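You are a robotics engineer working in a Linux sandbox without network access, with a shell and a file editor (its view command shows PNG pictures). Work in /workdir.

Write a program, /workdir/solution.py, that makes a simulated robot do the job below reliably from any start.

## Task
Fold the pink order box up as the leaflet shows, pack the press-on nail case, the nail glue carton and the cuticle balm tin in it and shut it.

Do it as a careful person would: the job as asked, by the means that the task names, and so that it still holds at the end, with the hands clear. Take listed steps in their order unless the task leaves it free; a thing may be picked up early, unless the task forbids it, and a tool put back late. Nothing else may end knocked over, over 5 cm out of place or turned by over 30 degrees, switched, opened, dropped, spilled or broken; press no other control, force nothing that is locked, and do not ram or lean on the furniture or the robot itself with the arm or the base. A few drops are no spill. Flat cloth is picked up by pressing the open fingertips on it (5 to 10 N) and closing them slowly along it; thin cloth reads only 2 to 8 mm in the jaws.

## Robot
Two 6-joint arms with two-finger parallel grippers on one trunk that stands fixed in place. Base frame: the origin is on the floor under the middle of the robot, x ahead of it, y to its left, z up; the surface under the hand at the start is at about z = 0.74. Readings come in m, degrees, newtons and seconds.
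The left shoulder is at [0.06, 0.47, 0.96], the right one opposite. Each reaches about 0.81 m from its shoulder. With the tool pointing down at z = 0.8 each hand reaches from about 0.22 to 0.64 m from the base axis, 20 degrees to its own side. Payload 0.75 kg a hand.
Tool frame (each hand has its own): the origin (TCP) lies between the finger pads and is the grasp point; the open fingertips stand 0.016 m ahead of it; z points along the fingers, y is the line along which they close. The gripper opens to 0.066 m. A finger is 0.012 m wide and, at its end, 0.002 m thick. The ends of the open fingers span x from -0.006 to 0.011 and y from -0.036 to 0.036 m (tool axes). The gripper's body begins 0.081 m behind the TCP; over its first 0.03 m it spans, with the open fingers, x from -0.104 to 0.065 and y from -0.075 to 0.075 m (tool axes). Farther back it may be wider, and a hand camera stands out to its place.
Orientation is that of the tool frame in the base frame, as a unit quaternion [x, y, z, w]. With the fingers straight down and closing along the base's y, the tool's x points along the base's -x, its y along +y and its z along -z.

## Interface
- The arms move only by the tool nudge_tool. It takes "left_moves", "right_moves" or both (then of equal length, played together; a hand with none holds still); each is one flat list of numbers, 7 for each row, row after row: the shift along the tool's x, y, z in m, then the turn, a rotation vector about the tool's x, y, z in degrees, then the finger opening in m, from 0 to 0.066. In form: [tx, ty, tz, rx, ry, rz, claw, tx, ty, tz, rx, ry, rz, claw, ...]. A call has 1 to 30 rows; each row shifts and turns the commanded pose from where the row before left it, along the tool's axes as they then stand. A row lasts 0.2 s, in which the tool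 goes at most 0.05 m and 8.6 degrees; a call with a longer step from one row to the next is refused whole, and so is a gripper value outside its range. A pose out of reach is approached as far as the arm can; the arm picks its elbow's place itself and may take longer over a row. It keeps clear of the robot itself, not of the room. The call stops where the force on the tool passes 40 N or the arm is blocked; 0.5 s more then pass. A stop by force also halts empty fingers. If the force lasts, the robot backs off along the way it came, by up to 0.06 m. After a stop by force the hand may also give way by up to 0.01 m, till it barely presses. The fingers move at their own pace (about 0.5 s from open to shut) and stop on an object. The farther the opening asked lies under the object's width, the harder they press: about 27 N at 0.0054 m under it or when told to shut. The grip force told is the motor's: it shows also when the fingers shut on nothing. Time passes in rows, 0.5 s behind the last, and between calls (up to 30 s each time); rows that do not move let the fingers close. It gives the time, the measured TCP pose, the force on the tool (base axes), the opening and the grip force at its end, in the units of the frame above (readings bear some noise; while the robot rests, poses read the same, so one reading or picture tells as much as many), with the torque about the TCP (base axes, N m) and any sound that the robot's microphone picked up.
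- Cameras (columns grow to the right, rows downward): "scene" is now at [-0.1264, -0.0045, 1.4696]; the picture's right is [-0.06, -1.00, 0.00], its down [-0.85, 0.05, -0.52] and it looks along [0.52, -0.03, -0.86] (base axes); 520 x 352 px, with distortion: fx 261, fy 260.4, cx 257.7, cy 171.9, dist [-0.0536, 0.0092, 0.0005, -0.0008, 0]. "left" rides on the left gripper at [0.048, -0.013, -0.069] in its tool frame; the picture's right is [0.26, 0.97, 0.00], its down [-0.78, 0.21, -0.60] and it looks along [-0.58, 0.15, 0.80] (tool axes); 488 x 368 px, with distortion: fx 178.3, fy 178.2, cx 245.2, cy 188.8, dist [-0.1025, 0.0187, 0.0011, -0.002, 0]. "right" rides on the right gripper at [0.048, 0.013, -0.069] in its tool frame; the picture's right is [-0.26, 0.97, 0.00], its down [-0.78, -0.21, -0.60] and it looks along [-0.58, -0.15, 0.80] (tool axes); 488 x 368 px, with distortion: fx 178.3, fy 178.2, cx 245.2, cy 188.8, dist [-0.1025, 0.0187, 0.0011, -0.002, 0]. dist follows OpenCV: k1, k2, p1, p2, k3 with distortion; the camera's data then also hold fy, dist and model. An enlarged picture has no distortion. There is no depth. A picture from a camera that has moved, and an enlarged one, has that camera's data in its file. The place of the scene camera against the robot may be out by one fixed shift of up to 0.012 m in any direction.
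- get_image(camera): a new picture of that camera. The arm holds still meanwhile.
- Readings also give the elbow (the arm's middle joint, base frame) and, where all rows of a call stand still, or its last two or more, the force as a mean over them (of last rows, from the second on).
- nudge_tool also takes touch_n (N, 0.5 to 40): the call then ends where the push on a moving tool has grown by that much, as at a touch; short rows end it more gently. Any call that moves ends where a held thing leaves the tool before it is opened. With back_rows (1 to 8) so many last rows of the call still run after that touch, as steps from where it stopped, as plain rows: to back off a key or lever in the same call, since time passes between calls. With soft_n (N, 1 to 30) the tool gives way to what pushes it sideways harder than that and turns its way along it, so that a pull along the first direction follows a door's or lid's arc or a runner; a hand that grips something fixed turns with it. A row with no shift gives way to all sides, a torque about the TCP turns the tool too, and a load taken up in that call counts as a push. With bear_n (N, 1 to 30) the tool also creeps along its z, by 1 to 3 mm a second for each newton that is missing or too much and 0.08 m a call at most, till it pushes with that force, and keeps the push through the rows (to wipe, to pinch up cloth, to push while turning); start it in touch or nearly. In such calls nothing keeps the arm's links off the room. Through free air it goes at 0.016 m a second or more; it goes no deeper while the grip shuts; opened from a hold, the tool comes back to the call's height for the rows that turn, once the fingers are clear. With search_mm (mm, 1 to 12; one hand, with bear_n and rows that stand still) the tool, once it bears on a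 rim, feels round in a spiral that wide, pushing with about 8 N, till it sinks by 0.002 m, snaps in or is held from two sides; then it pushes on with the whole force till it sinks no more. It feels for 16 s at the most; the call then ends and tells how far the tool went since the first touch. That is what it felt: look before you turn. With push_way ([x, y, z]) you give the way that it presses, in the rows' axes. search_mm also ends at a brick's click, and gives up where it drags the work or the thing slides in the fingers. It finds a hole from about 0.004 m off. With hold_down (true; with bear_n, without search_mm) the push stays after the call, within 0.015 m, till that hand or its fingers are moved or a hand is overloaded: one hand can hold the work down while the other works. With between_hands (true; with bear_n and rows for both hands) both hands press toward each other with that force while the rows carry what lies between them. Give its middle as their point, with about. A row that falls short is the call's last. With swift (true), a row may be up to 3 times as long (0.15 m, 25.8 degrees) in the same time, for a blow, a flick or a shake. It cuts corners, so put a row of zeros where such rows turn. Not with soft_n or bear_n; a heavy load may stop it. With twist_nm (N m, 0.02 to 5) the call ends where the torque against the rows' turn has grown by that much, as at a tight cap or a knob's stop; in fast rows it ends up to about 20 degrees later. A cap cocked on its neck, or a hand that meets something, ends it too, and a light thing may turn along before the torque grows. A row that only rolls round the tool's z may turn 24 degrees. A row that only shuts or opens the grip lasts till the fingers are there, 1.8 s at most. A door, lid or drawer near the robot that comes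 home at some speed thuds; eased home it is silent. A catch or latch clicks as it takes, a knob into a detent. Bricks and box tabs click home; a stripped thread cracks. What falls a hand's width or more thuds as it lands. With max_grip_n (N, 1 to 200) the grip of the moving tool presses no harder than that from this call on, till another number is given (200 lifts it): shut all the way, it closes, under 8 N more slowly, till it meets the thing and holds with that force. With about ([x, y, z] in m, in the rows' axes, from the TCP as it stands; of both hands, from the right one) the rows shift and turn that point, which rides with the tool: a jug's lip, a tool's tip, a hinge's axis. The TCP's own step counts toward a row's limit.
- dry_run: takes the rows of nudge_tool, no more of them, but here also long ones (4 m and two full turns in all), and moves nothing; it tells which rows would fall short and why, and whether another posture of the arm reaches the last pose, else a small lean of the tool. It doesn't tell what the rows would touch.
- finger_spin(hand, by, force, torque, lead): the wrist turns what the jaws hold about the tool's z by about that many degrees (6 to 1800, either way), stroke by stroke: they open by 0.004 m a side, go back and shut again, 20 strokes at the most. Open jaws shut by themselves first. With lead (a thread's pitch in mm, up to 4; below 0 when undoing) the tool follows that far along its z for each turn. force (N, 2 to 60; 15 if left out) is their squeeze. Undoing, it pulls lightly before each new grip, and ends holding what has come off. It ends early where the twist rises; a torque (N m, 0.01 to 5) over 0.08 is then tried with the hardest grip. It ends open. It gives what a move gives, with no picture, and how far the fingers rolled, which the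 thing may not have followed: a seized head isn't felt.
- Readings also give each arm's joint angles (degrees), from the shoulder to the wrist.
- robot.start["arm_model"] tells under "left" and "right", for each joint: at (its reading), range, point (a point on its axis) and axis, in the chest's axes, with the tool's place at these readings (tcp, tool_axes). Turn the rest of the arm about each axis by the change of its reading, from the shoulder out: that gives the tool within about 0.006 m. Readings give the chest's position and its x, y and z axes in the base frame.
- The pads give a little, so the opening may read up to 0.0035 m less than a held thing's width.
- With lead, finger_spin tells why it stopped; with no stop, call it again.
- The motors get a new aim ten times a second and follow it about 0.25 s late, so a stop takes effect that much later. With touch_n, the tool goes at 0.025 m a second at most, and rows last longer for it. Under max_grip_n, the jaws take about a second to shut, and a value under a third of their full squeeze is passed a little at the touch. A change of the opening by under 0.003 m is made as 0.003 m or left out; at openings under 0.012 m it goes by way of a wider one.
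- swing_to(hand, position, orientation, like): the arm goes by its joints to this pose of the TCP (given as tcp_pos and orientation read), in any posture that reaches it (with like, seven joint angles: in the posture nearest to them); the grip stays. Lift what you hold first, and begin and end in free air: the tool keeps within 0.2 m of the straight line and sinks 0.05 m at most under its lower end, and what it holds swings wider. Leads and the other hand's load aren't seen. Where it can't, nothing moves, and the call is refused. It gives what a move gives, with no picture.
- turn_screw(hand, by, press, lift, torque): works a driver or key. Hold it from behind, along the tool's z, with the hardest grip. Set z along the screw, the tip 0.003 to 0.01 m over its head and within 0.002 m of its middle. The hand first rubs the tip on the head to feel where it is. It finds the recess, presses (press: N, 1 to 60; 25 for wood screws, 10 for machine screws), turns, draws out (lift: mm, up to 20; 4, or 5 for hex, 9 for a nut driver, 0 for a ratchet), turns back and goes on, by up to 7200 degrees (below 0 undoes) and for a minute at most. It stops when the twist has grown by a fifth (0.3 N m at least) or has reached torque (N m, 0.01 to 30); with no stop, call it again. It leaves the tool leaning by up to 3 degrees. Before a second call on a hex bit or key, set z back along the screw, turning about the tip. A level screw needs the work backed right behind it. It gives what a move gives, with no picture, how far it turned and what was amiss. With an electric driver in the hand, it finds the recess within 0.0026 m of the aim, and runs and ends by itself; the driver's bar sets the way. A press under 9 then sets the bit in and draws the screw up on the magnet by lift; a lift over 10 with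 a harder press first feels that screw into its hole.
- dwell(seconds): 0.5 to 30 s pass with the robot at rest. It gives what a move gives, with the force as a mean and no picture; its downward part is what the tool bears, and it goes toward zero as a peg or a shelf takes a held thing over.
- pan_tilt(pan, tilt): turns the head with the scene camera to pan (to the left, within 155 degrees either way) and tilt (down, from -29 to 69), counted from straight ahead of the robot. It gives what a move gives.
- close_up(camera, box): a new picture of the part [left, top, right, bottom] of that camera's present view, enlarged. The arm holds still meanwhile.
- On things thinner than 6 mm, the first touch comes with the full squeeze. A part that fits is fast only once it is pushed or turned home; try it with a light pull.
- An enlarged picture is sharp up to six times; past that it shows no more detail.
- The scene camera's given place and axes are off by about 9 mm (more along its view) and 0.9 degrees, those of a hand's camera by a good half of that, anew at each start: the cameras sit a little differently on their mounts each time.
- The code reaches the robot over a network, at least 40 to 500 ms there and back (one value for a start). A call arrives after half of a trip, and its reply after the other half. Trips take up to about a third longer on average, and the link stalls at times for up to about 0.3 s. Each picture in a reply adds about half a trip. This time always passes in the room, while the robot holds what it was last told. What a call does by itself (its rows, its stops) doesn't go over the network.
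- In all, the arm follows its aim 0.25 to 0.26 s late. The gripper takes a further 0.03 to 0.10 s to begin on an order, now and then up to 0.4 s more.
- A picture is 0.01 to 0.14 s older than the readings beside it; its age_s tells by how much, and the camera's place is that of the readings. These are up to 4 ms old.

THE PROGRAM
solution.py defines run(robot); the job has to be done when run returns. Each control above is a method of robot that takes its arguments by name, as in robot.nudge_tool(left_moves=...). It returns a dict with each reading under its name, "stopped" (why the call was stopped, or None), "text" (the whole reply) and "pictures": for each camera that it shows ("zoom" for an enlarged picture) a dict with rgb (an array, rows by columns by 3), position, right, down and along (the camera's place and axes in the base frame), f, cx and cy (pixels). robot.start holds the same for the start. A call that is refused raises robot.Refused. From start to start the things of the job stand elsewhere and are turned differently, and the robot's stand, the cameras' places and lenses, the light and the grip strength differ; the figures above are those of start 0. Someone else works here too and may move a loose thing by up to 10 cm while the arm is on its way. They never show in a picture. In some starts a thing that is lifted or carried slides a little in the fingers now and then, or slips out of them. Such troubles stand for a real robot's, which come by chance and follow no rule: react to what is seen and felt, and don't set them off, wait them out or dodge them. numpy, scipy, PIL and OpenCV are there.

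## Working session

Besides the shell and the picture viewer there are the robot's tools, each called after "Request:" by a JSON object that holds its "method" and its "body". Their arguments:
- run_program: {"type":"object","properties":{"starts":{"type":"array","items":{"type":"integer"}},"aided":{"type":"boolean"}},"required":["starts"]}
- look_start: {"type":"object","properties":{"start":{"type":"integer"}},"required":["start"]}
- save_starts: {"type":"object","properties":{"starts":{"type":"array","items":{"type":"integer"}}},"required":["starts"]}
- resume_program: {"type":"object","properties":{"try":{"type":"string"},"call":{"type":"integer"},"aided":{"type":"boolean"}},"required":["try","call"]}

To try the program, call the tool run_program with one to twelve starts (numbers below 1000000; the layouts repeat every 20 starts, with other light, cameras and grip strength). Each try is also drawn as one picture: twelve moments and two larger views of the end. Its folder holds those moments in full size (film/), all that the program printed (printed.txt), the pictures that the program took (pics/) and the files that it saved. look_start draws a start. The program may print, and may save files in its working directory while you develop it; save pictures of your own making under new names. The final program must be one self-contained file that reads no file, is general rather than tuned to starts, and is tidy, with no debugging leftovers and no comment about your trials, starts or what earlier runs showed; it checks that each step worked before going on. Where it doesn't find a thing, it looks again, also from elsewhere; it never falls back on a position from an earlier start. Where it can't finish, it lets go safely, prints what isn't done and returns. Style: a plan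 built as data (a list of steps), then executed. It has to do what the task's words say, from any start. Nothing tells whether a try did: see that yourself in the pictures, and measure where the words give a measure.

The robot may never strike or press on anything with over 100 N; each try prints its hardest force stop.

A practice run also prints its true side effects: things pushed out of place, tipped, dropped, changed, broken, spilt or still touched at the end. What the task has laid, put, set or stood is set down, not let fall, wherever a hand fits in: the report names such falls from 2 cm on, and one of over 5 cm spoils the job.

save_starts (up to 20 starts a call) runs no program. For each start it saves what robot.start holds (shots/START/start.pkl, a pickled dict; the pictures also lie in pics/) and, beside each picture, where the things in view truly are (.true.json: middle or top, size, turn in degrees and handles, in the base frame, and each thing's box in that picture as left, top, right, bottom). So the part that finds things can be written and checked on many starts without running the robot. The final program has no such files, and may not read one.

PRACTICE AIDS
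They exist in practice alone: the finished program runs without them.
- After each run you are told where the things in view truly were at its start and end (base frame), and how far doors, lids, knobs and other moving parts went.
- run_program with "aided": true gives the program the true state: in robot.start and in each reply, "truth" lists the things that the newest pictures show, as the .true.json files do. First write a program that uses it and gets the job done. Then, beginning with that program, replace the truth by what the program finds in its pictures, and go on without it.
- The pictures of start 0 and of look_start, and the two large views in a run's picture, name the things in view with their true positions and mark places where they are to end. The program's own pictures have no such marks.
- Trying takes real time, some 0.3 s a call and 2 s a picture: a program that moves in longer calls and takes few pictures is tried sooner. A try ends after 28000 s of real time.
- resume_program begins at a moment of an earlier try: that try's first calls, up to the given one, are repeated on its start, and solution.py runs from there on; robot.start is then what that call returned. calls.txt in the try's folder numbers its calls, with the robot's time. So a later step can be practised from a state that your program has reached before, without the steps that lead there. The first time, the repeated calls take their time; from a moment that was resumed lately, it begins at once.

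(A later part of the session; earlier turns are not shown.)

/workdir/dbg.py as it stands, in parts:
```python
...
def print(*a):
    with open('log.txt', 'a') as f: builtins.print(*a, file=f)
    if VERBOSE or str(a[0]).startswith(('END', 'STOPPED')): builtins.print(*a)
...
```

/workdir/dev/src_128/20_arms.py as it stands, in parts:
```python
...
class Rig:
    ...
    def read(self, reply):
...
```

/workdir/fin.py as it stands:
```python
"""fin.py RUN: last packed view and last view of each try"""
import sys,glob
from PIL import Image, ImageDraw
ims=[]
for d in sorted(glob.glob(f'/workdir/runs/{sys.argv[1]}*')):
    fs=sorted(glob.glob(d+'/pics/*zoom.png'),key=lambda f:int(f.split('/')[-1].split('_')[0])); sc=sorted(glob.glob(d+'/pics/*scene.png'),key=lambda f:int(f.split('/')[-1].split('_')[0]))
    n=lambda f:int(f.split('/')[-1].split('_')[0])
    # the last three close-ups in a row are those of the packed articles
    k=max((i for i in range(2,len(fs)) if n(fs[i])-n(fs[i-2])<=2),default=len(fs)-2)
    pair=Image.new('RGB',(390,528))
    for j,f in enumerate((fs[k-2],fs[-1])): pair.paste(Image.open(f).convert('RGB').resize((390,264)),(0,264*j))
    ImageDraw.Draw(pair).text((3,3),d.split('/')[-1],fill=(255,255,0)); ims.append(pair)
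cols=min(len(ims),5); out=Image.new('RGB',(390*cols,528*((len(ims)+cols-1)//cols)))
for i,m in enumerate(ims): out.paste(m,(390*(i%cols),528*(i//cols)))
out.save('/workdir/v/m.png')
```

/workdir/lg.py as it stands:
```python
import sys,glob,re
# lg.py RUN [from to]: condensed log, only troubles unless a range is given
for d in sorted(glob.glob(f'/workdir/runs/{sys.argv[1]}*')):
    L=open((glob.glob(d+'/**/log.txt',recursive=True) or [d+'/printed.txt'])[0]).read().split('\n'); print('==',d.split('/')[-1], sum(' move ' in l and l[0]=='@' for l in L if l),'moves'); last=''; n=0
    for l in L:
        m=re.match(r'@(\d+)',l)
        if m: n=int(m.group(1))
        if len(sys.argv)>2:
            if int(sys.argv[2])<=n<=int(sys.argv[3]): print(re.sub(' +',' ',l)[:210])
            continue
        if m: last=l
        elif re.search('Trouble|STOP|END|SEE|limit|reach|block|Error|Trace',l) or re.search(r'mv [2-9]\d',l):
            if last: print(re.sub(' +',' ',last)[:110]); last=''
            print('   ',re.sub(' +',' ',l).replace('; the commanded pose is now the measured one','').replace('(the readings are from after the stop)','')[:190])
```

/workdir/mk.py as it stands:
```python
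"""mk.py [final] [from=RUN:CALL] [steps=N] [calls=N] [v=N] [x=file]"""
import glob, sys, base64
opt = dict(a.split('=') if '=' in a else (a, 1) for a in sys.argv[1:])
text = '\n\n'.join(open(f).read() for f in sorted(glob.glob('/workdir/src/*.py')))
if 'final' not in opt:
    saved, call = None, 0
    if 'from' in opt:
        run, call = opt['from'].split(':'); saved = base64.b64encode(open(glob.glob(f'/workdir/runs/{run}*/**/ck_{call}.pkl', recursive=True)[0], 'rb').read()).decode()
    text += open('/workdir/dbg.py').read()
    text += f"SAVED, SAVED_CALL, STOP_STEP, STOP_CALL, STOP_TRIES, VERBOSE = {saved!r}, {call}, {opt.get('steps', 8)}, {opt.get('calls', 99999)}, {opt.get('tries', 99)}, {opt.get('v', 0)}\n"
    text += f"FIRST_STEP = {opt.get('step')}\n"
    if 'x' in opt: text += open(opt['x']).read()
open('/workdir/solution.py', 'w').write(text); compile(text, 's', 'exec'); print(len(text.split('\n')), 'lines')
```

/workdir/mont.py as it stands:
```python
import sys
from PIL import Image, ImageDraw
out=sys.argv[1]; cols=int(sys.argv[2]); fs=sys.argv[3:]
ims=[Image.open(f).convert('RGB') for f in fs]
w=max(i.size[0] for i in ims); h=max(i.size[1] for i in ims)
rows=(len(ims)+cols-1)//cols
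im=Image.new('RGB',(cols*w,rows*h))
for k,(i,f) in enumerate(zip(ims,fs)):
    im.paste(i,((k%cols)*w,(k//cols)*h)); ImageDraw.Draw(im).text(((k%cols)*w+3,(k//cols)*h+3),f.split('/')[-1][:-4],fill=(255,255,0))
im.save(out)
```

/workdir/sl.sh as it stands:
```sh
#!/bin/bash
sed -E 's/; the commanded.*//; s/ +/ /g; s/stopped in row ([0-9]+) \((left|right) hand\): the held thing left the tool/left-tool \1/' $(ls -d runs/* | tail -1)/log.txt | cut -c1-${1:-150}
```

```bash
cd /workdir && python3 lg.py 128 | cut -c1-170; python3 fin.py 128
```

```text
== 128_start80 5 moves
@113 t257 left side's edge: L(24,)0 m7 hold [55. 0. 3.] lean 14 cpu 9
     # 179 ['stopped in row 1 (left hand): the force on the tool passed its limit at 40 N ']
    Trouble with the left side's edge: a move was stopped: stopped in row 1 (left hand): the force on the tool passed its limit at 40 N .
@231 t488 left side's edge: R(-8,)1 m14 hold [35. 0. 3.] lean 39 cpu 6
    Trouble with the left side's edge: the right finger stuck.
@929 t1982 lid: R(-16, 25)0 m13 hold [-25. -66. 50.] lean 57 cpu 1
     see 983 [0.82] mv 27 back 87 lid 93 flap 90
    END 983 pics 146 t 2101.5
== 128_start81 7 moves
@867 t2015 nail glue carton: R(-30, 0, 0)1 m17 cpu 0
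    Trouble with the nail glue carton: it has been moved.
@955 t2180 lid: R(-16, 25)1 m15 hold [-25. -66. 50.] lean 51 cpu 1
     see 1006 [0.83] mv 22 back 88 lid 94 flap 89
    END 1006 pics 157 t 2309.1
== 128_start82 8 moves
@797 t1908 inner wall: L(-8,)1 m7 hold [ 0. 34. 3.] lean 39 cpu 9
     # 837 ['stopped in row 2 (left hand): the force on the tool passed its limit at 40 N ']
    Trouble with the inner wall: a move was stopped: stopped in row 2 (left hand): the force on the tool passed its limit at 40 N .
@847 t1972 inner wall: L(-8,)1 m9 hold [ 0. 34. 3.] lean 39 cpu 2
     # 873 ['stopped in row 2 (left hand): the force on the tool passed its limit at 44 N ']
    Trouble with the inner wall: a move was stopped: stopped in row 2 (left hand): the force on the tool passed its limit at 44 N .
@1311 t3123 lid: R(-16, 25)0 m16 hold [-31. -60. 53.] lean 57 cpu 1
    END 1359 pics 181 t 3248.7
== 128_start83 5 moves
@322 t767 right front ear: R(0,)1 m16 hold [ -50. -145. 3.] lean 24 cpu 1
    Trouble with the right front ear: the right hand closed to 0.0 mm.
@966 t2243 lid: R(-8, 25)1 m16 hold [-31. -60. 53.] lean 57 cpu 1
    END 1014 pics 148 t 2368.1
== 128_start84 6 moves
@1031 t2382 cuticle balm tin: L(22, 30, 180)1 m22 cpu 0
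    Trouble with the cuticle balm tin: it has been moved.
@1079 t2466 lid: R(0, -25)0 m15 hold [ 30. -64. 48.] lean 57 cpu 0
     # 1085 ["left hand out of reach, approached as far as the arm can: row 5 (row 5: the arm would meet the robot's body; short by 0.007 m and 1.0 degrees)"]
    Trouble with the lid: a move was stopped: out of reach.
@1094 t2507 lid: R(-16, 25)1 m18 hold [-25. -66. 50.] lean 51 cpu 1
     see 1147 [0.77] mv 21 back 88 lid 91 flap 89
    END 1147 pics 170 t 2636.3
== 128_start85 5 moves
@374 t856 move R [ 376. -128. -122.] > [ 328. -144. -158.] > [ 344. -160. -166.] cpu 6
     # 395 ["right hand out of reach, approached as far as the arm can: row 1 (row 1: the arm can't take that pose from this posture; short by 0.0 m and 3.0 degrees)"]
    Trouble with moving the box: a move was stopped: out of reach.
@916 t2073 lid: R(-8, 25)0 m9 hold [-31. -60. 53.] lean 57 cpu 1
    END 964 pics 139 t 2185.1
```

View /workdir/v/m.png

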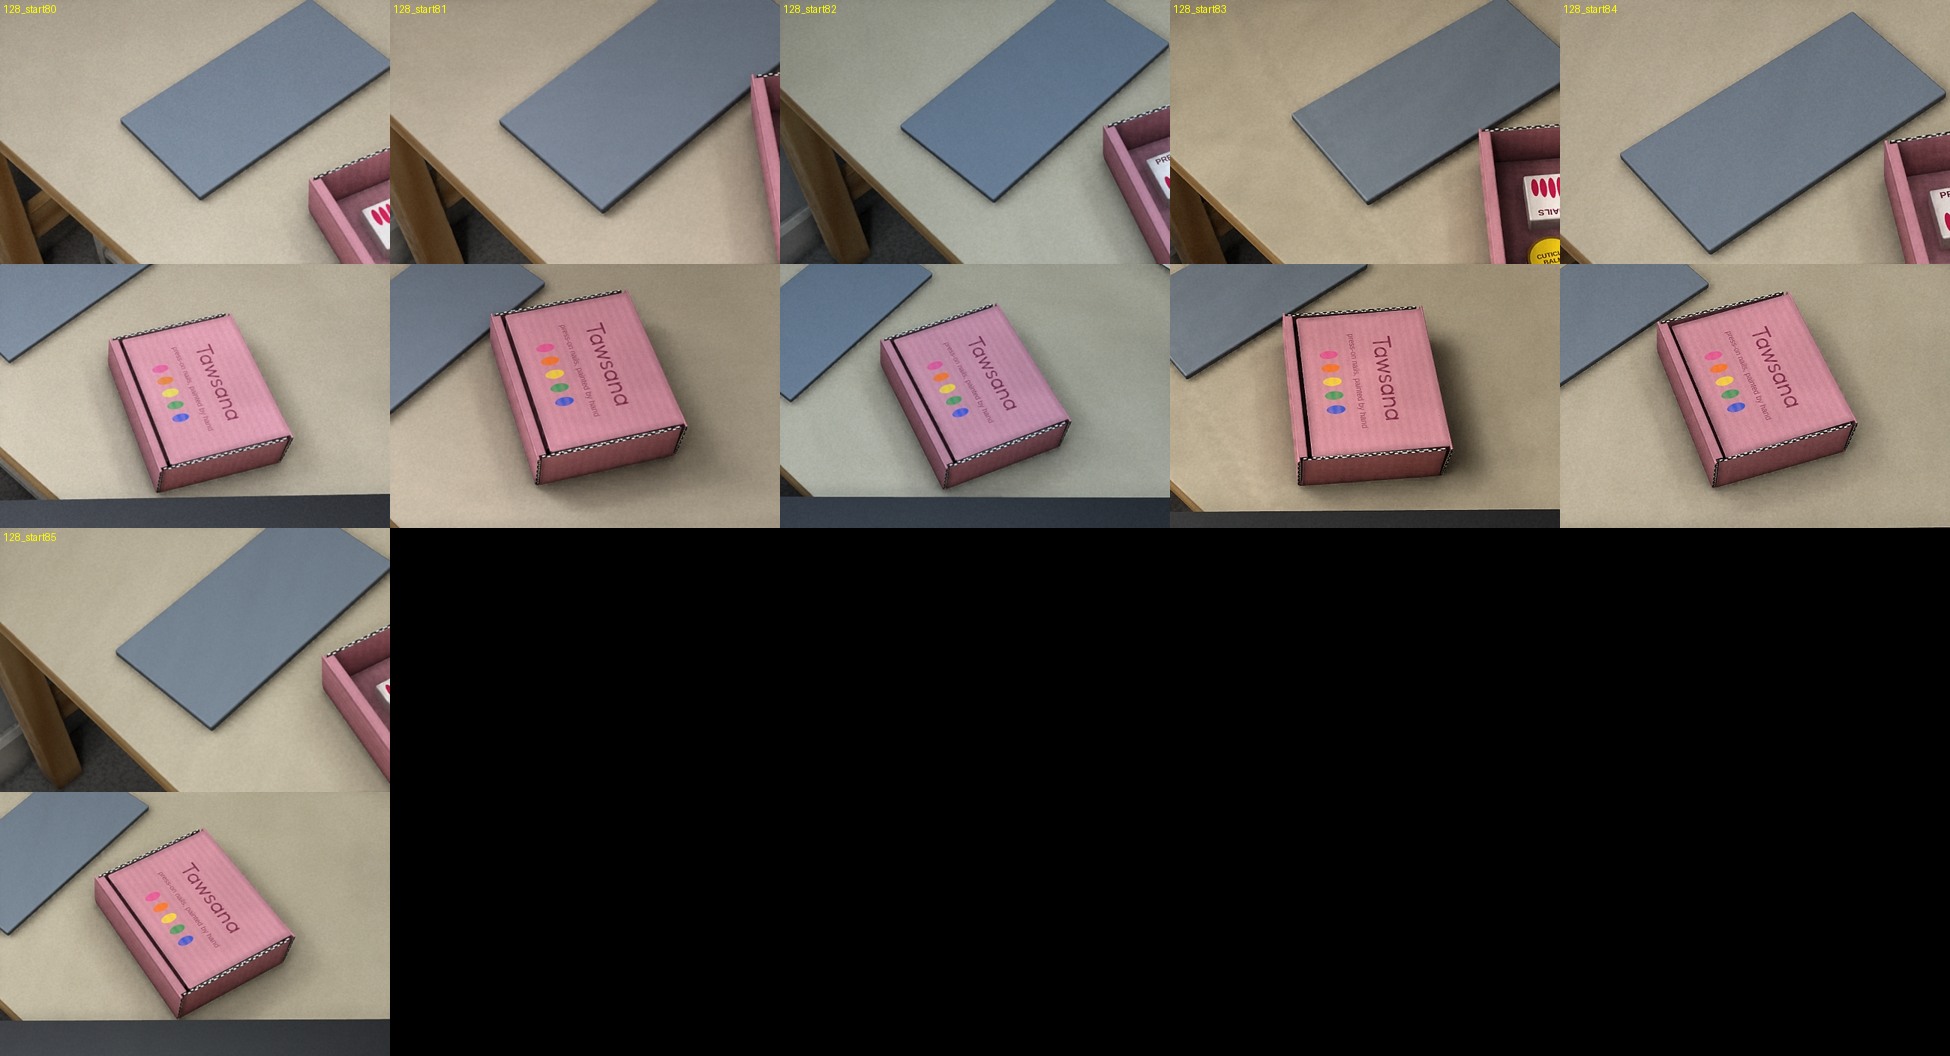

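```bash
cd /workdir && cat fin.py; grep -c "lifted off" runs/128_*/log.txt | tr '\n' ' '; for s in 80 81 84; do tail -5 runs/128_start$s/log.txt | cut -c1-150; done; python3 lg.py 128_start82 0 960 | cut -c1-150
```

```text
"""fin.py RUN: last packed view and last view of each try"""
import sys,glob
from PIL import Image, ImageDraw
ims=[]
for d in sorted(glob.glob(f'/workdir/runs/{sys.argv[1]}*')):
    fs=sorted(glob.glob(d+'/pics/*zoom.png'),key=lambda f:int(f.split('/')[-1].split('_')[0])); sc=sorted(glob.glob(d+'/pics/*scene.png'),key=lambda f:int(f.split('/')[-1].split('_')[0]))
    n=lambda f:int(f.split('/')[-1].split('_')[0])
    # the last three close-ups in a row are those of the packed articles
    k=max((i for i in range(2,len(fs)) if n(fs[i])-n(fs[i-2])<=2),default=len(fs)-2)
    pair=Image.new('RGB',(390,528))
    for j,f in enumerate((fs[k-2],fs[-1])): pair.paste(Image.open(f).convert('RGB').resize((390,264)),(0,264*j))
    ImageDraw.Draw(pair).text((3,3),d.split('/')[-1],fill=(255,255,0)); ims.append(pair)
cols=min(len(ims),5); out=Image.new('RGB',(390*cols,528*((len(ims)+cols-1)//cols)))
for i,m in enumerate(ims): out.paste(m,(390*(i%cols),528*(i//cols)))
out.save('/workdir/v/m.png')
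runs/128_start80/log.txt:5 runs/128_start81/log.txt:4 runs/128_start82/log.txt:2 runs/128_start83/log.txt:2 runs/128_start84/log.txt:5 runs/128_start85/log.txt:2   lifted off, box shift 4.9
  lifted off, box shift 6.6
  lifted off, box shift 0.0
  see 983 [0.82] mv 27 back 87 lid 93 flap 90
END 983 pics 146 t 2101.5
  lifted off, box shift 5.8
  lifted off, box shift 6.6
  lifted off, box shift 0.0
  see 1006 [0.83] mv 22 back 88 lid 94 flap 89
END 1006 pics 157 t 2309.1
  lifted off, box shift 6.4
  lifted off, box shift 5.4
  lifted off, box shift 0.0
  see 1147 [0.77] mv 21 back 88 lid 91 flap 89
END 1147 pics 170 t 2636.3
== 128_start82 8 moves
 cal [ 328.6 -139.6 -164.7] worst 0.21 142 [103, 122, 152, 146, 164, 136, 126, 149, 161, 162, 155, 128]
@66 t155 left side's edge: R(-16,)1 m15 hold [10. 0. 3.] lean 39 cpu 1
 see 115 [0.94] mv 4 ls 29
@115 t257 left side: R(-16, 35)0 m22 hold [ 30. -24. 3.] lean 32 cpu 5
 see 160 [0.88] mv 11 ls 86 lfe -11 lbe -10
@160 t380 move R [ 327. -147. -167.] > [ 327. -99. -155.] > [ 343. -115. -131.] cpu 3
@160 t423 right side's edge: R(24,)1 m19 hold [-35. 0. 3.] lean 24 cpu 5
 see 227 [0.92] mv 3 rs 24
@227 t521 move L [ 346. -116. -131.] > [ 362. -100. -129.] > [ 378. -84. -127.] cpu 7
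@227 t571 right side: R(8, 35)1 m18 hold [-30. -24. 3.] lean 32 cpu 9
 see 289 [0.84] mv 3 rs 93 rfe -41 rbe -38
@289 t685 right back ear: R(0,)0 m22 hold [ -50. -145. 3.] lean 14 cpu 3
 see 316 [0.86] mv 3 rs 88 rbe 90
@316 t769 right front ear: R(0,)1 m15 hold [ -50. -145. 3.] lean 24 cpu 2
 see 345 [0.9] mv 8 rs 88 rfe 91
@345 t856 move L [ 380. -90. -127.] > [ 348. -82. -137.] > [ 316. -74. -147.] cpu 11
@345 t913 left back ear: R(0,)0 m21 hold [ -50. -145. 3.] lean 14 cpu 13
 see 393 [0.92] mv 3 ls 87 lbe 89
@393 t988 left front ear: L(0,)1 m16 hold [-50. 150. 3.] lean 0 cpu 1
 see 424 [0.91] mv 2 ls 88 lfe 91
@424 t1074 front edge: L(-24,)1 m12 hold [10. 30. 3.] lean 14 cpu 1
 see 471 [0.91] mv 1 front 1 top -8
@471 t1167 front edge: L(-24,)1 m11 hold [ 0. 10. 3.] lean 14 cpu 1
 see 508 [0.86] mv 5 front 0 top -7
@508 t1247 front edge: L(-24,)1 m12 hold [-10. 30. 3.] lean 14 cpu 1
 see 546 [0.9] mv 6 front 1 top -8
@546 t1329 front edge: L(-24,)0 m8 hold [ 0. 30. 3.] lean 14 cpu 1
 see 585 [0.87] mv 3 front 1 top -8
@585 t1414 front edge: L(-24,)1 m12 hold [10. 10. 3.] lean 14 cpu 1
 see 622 [0.88] mv 4 front 1 top -9
@622 t1494 front edge: L(-24,)1 m13 hold [-10. 10. 3.] lean 14 cpu 2
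 see 664 [0.93] mv 5 front 1 top -8
@664 t1582 move R [ 326. -63. -144.] > [ 342. -111. -156.] > [ 342. -111. -156.] cpu 7
@664 t1639 front edge: L(0,)1 m22 hold [ 0. -10. 3.] lean 32 cpu 9
 see 740 [0.89] mv 3 front 12 top -8
@740 t1733 front wall: L(-16,)1 m15 hold [ 0. 20. 3.] lean 39 cpu 2
 see 797 [0.91] mv 5 front 54 top 55
@797 t1855 move R [ 346. -106. -155.] > [ 346. -90. -159.] > [ 346. -90. -159.] cpu 6
@797 t1908 inner wall: L(-8,)1 m7 hold [ 0. 34. 3.] lean 39 cpu 9
 # 837 ['stopped in row 2 (left hand): the force on the tool passed its limit at 40 N (the readings are from after the stop); the commanded pose is no
Trouble with the inner wall: a move was stopped: stopped in row 2 (left hand): the force on the tool passed its limit at 40 N (the readings are from a
 see 847 [0.87] mv 7 front 49 top 60 inner 9
@847 t1972 inner wall: L(-8,)1 m9 hold [ 0. 34. 3.] lean 39 cpu 2
 # 862 ['stopped in row 12 (left hand): the held thing left the tool; the commanded pose is now the measured one']
 # 872 ['heard: click, click']
 # 873 ['stopped in row 2 (left hand): the force on the tool passed its limit at 44 N (the readings are from after the stop); the commanded pose is no
Trouble with the inner wall: a move was stopped: stopped in row 2 (left hand): the force on the tool passed its limit at 44 N (the readings are from a
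 see 884 [0.83] mv 4 front 76 top 66 inner 12
@884 t2066 inner wall: L(-8,)1 m8 hold [20. 34. 3.] lean 39 cpu 2
@929 t2170 lid's edge: R(0, 35)0 m16 hold [ 15. -20. 3.] lean 14 cpu 2
 see 978 [0.88] mv 5 back -2 lid 14 flap -0
```

```bash
cd /workdir && cat > t19.py <<'EOF'
import re,glob
from collections import defaultdict
R=defaultdict(list)
for f in sorted(glob.glob('runs/112_*/log.txt')+glob.glob('runs/122_*/log.txt')+[g for g in glob.glob('runs/1[2-9]?_start[89]?/log.txt')+glob.glob('runs/1[2-9]?_start???/log.txt') if ' cal ' in open(g).read()]):
    T=re.findall(r'@\d+ t\d+ ([^:\n]+): ([LR])\((-?\d+)',open(f).read())
    for i,(n,a,p) in enumerate(T):
        if 'edge' in n:
            ok=not any(m==n for m,_,_ in T[i+1:])
            R[n,a,int(p)].append(f.split('start')[1].split('/')[0]+('' if ok else 'x'))
for k in sorted(R): print(*k,' '.join(R[k]))
EOF
python3 t19.py; cat x11.py; sed -n '/^class BuildFront/,/def way/p' src/65_tasks.py; python3 mk.py from=128_start82:847 calls=850 x=x11.py
```

```text
front edge L -24 79 81 82x 82x 82x 82x 82x 82x 83x 84
front edge L -16 70 73 75 78
front edge L 0 71 72 74 80 82 83 85
front edge L 24 76
front edge R 0 77
left side's edge L 0 79
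left side's edge L 8 70
left side's edge L 16 74x 74 75 77
left side's edge L 24 71 72 76x 76x 78 80x 81 83 85
left side's edge R -24 73 76 84x 84
left side's edge R -16 76x 82
left side's edge R -8 76x 80
left side's edge R 0 76x
lid's edge L 0 77
lid's edge R 0 70 71 72 73 74 75x 75 76 78x 78 79 80 81 82 83 84x 84x 84 85
right side's edge R 0 71 79 80
right side's edge R 8 71x 74x 76 79x
right side's edge R 24 70 72x 72 73 74 75 77 78 81 82 83 84 85
LAST = {}
def tab(hand, tag=''):
    job, arm = hand.job, hand.arm
    job.robot.truth = {}
    job.robot.get_image(camera=arm.name)
    place, a = true_state(job.robot.truth, LAST or job.angles); LAST.update(a)
    p = on_panel(a, 'inner', 0, -166.8)
    print(f'  {tag} {job.robot.n} fti {a["front"]:.1f} {a["top"]:.1f} {a["inner"]:.1f} tab {p[1]:.1f} {p[2]:.1f} ears {a["left front ear"]:.0f} {a["right front ear"]:.0f}',
          'gap %.1f G %.0f F %.0f H' % (arm.gap, arm.squeeze, arm.load), np.array(job.robot.reply[hand.holder.name + '_force']), 'tip', hand.rear_tip[1:], '' if 'inner' in KNOWN else '?')
def _watch(name):
    old = getattr(BuildFront, name)
    def f(self, hand, *a):
        go, grip = Hand.go, Rig.grip
        def g(h, *w, **k): go(h, *w, **k); tab(hand, 'go')
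        def gr(r, *a, **k): v = grip(r, *a, **k); tab(hand, 'grip'); return v
        Hand.go, Rig.grip = g, gr
        try: return old(self, hand, *a)
        finally: Hand.go, Rig.grip = go, grip
    setattr(BuildFront, name, f)
_watch('pinch_foot'); _watch('draw_down')
_press = BuildFront.press
def _p(self, hand, *a): _press(hand, *a); tab(hand, 'pressed')
BuildFront.press = _p
class BuildFront(Task):
    """Raise the front wall, roll the inner wall over the ears, pinch it at its foot and press its tabs home."""

    ROLL = [(-68.1, 43, 43, 43, 5, -1), (-68.1, 32, 32, 42, 5, -4), (-68.1, 27, 19, 42, 5, -5), (-68.1, 24, 8, 40, 5, -5),
            (-68.1, 20, 2, 34, 3, -4), (-68.1, 14.5, 0, 26, 2, -4)]
    DIVE = [(-68.1, 9, 0, 28, 2, -7), (-68.1, 4, 0, 31, 2, -7)]
    LIGHT_PINCH = 7.5

    holds, hold_force, allowance = holds_on_flat(grid([-20, 0, 20], [20, 27, 34])), 15.0, 6.0
    chains = [{"front": (0, 92), "top": (35, 100), "inner": (0, 110)}]
    outcome = {"front": 89.5, "top": 92.0, "inner": 87.0, **{name: 90.0 for name in CREASES if "side" in name or "front ear" in name}}

    def rise(self, pitch):
        """From free air until the front wall is up, with the front finger above the inner wall's edge."""
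        turn = np.linspace(min(self.angles["front"], 80) - 22, 90, 7)
        rows = [(*on_panel({"front": front}, "front", 0, -108, 0)[1:], np.interp(front, [30, 70], [32, 43]), OPEN,
                 *np.interp(front, [50, 90], [0, 5]) * np.array([sin(front), cos(front) - 0.15])) for front in turn]
        return front_rows([(rows[0][0] - 10, z, 32, OPEN) for z in (85, 50)] + rows, pitch)

    def way(self, pitch):
2529 lines
```

Request:
{"method": "resume_program", "body": {"try": "128_start82", "call": 847, "aided": true}}

```text
start 82: the program ran to its end; ended at 2084 s after 56 calls; force stops 1, the hardest at 40 N; side effects: none; picture: runs/129_start82/film.png
truly, at the start (base frame, m): pink order box middle [0.328, -0.141, 0.741], turned -164.0 degrees; press-on nail case middle [0.521, 0.009, 0.756], turned -131.0 degrees; pink order box inside top [0.329, -0.142, 0.743], turned -164.0 degrees; nail glue carton middle [0.461, 0.062, 0.756], turned -131.0 degrees; cuticle balm tin middle [0.405, 0.111, 0.756], turned -131.0 degrees; pink order box back wall middle [0.353, -0.228, 0.741], turned to -0.0 degrees (shut 90.0, open 0.0); pink order box left back ear middle [0.454, -0.199, 0.741], turned to 0.0 degrees (shut 90.0, open 0.0); pink order box lid middle [0.376, -0.31, 0.741], turned to -0.0 degrees (shut 90.0, open 0.0); pink order box left lid wing middle [0.467, -0.287, 0.741], turned to 0.0 degrees (shut 90.0, open 0.0); pink order box left side middle [0.429, -0.112, 0.741], turned to -0.0 degrees (shut 90.0, open 0.0); pink order box lid flap middle [0.397, -0.387, 0.741], turned to 0.0 degrees (shut 90.0, open 0.0); pink order box right lid wing middle [0.285, -0.338, 0.741], turned to 0.0 degrees (shut 90.0, open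 0.0); pink order box right back ear middle [0.251, -0.256, 0.741], turned to 0.0 degrees (shut 90.0, open 0.0); order box leaflet middle [0.607, -0.4, 0.873], turned -134.0 degrees; pink order box right side middle [0.227, -0.169, 0.741], turned to -0.0 degrees (shut 90.0, open 0.0); pink order box inner wall middle [0.289, -0.003, 0.741], turned to 0.0 degrees (shut 90.0, open 0.0)
truly, at the end (base frame, m): pink order box middle [0.357, -0.089, 0.741], turned -160.0 degrees; press-on nail case middle [0.521, 0.009, 0.756], turned -131.0 degrees; pink order box inside top [0.358, -0.091, 0.743], turned -160.0 degrees; nail glue carton middle [0.461, 0.062, 0.756], turned -131.0 degrees; cuticle balm tin middle [0.405, 0.111, 0.756], turned -131.0 degrees; pink order box right lid wing middle [0.331, -0.289, 0.742], turned to 0.0 degrees (shut 90.0, open 0.0); pink order box lid flap middle [0.446, -0.329, 0.742], turned to 0.0 degrees (shut 90.0, open 0.0); pink order box lid middle [0.418, -0.254, 0.742], turned to 0.0 degrees (shut 90.0, open 0.0); pink order box right back ear middle [0.328, -0.168, 0.765], turned to 89.8 degrees (shut 90.0, open 0.0); order box leaflet middle [0.607, -0.4, 0.873], turned -134.0 degrees; pink order box back wall middle [0.389, -0.174, 0.741], turned to -0.0 degrees (shut 90.0, open 0.0); pink order box right side middle [0.281, -0.118, 0.765], turned to 90.8 degrees (shut 90.0, open 0.0); pink order box left lid wing middle [0.508, -0.223, 0.742], turned to 0.1 degrees (shut 90.0, open 0.0); pink order box left back ear middle [0.431, -0.129, 0.765], turned to 90.8 degrees (shut 90.0, open 0.0); pink order box wall top middle [0.335, -0.03, 0.788], turned to 91.0 degrees (shut 90.0, open 0.0); pink order box left side middle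 [0.434, -0.061, 0.765], turned to 89.5 degrees (shut 90.0, open 0.0)
truly, parts that move: pink order box back wall turns from 90 (shut) to 0 (open) degrees: -0 at the start, -3 to 0.3 on the way, -0 at the end; pink order box left back ear turns from 90 (shut) to 0 (open) degrees: 0 at the start, -22.5 to 158.6 on the way, 90.8 at the end; pink order box lid turns from 90 (shut) to 0 (open) degrees: -0 at the start, -0.1 to 3 on the way, 0 at the end; pink order box left lid wing turns from 90 (shut) to 0 (open) degrees: 0 at the start, 0 to 0.1 on the way, 0.1 at the end; pink order box left side turns from 90 (shut) to 0 (open) degrees: -0 at the start, -0 to 144.1 on the way, 89.5 at the end; pink order box lid flap turns from 90 (shut) to 0 (open) degrees: 0 at the start, 0 to 0 on the way, 0 at the end; pink order box right lid wing turns from 90 (shut) to 0 (open) degrees: 0 at the start, 0 to 0 on the way, 0 at the end; pink order box right back ear turns from 90 (shut) to 0 (open) degrees: 0 at the start, -70 to 156.6 on the way, 89.8 at the end
STOPPED debug stop step 3 call 903
```

```bash
cd /workdir && ./sl.sh | cut -c1-170; sed -n '858,876p' runs/128_start82/calls.txt | tr '\n' ';'; echo; sed -n '824,840p' runs/128_start82/calls.txt | tr '\n' ';'
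```

```text
@847 t0 inner wall: L(-8,)1 m9 hold [ 0. 34. 3.] lean 39 cpu 2
 D [ 1.7 -0.2 -0.4]
 # 865 ['left-tool 12
 go 869 fti 90.1 97.4 56.5 tab -39.4 5.9 ears 90 91 gap 31.2 G 0 F 18 H [-2. -3.9 17.6] tip [-66.2 3.3] 
 go 871 fti 89.2 71.7 101.3 tab -54.5 4.7 ears 90 90 gap 14.4 G 8 F 21 H [-0.6 -1.9 17.1] tip [-64.8 3.9] 
 grip 873 fti 89.9 71.3 108.8 tab -60.2 4.3 ears 90 90 gap 8.4 G 16 F 7 H [-1. -1.6 16.6] tip [-64.4 3.9] 
 grip 875 fti 89.9 71.3 108.9 tab -60.3 4.3 ears 90 90 gap 8.0 G 33 F 15 H [ 0.6 -1.9 15.9] tip [-64.4 3.9] 
 grip 877 fti 89.7 69.7 108.4 tab -58.7 4.5 ears 90 90 gap 20.1 G 0 F 6 H [ 0.3 -1.3 17.1] tip [-72.5 4.7] 
 go 879 fti 89.8 69.6 108.4 tab -58.6 4.5 ears 90 90 gap 20.1 G 1 F 4 H [ 0.7 -1.6 17.6] tip [-74.2 7.8] 
 grip 881 fti 89.9 71.4 108.7 tab -60.2 4.3 ears 90 90 gap 8.4 G 20 F 4 H [-1. 0.2 16.6] tip [-66.9 9. ] 
 go 883 fti 90.0 78.1 102.3 tab -60.3 3.5 ears 90 90 gap 8.4 G 20 F 24 H [-0.1 -0.6 14.6] tip [-66.5 7.7] 
 go 885 fti 89.5 79.1 99.8 tab -59.0 3.5 ears 90 90 gap 19.4 G 0 F 11 H [ 0.2 -1.3 17. ] tip [-72.2 3.4] 
 # 889 ['heard: click, click']
 pressed 893 fti 89.4 91.0 88.1 tab -59.1 2.1 ears 90 90 gap 0.0 G 24 F 6 H [-0.7 -1.3 17.5] tip [-62.9 65.8] 
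STOPPED debug stop step 3 call 903
858 2004.5 s close_up;859 2008.0 s nudge_tool;860 2010.4 s nudge_tool;861 2011.9 s nudge_tool;862 2015.8 s nudge_tool;863 2016.8 s swing_to;864 2017.9 s swing_to;865 2019.7 s nudge_tool;866 2022.8 s nudge_tool;867 2024.8 s nudge_tool;868 2026.7 s nudge_tool;869 2028.7 s nudge_tool;870 2030.4 s nudge_tool;871 2032.6 s nudge_tool;872 2035.3 s nudge_tool;873 2036.4 s nudge_tool;874 2038.5 s nudge_tool;875 2040.5 s nudge_tool;876 2047.5 s nudge_tool;
824 1918.8 s nudge_tool;825 1920.0 s nudge_tool;826 1922.7 s nudge_tool;827 1928.9 s nudge_tool;828 1929.2 s close_up;829 1932.7 s nudge_tool;830 1934.0 s nudge_tool;831 1935.2 s nudge_tool;832 1936.4 s nudge_tool;833 1937.7 s nudge_tool;834 1940.2 s nudge_tool;835 1941.6 s nudge_tool;836 1944.9 s nudge_tool;837 1946.2 s nudge_tool;838 1948.2 s nudge_tool;839 1950.4 s nudge_tool;840 1957.4 s nudge_tool;
```

```bash
cd /workdir && ls runs/128_start82/pics | grep png | awk -F_ '$1>830 && $1<990' | tr '\n' ' '; F=$(ls runs/128_start82/pics | grep png | sort -n | awk -F_ '$1>870 && $1<1000 {print "runs/128_start82/pics/"$0}' | head -9); python3 mont.py v/m.png 3 $F; grep "865" runs/129_start82/log.txt | cut -c1-400; grep -n "Spy\|left-tool" sl.sh
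```

```text
854_zoom.png 855_scene.png 856_zoom.png 857_zoom.png 858_zoom.png 861_zoom.png 878_zoom.png 880_zoom.png 885_zoom.png 905_zoom.png 908_zoom.png 916_zoom.png 943_zoom.png 945_zoom.png 954_zoom.png 988_zoom.png    # 865 ['stopped in row 12 (left hand): the held thing left the tool; the commanded pose is now the measured one']
2:sed -E 's/; the commanded.*//; s/ +/ /g; s/stopped in row ([0-9]+) \((left|right) hand\): the held thing left the tool/left-tool \1/' $(ls -d runs/* | tail -1)/log.txt | cut -c1-${1:-150}
```

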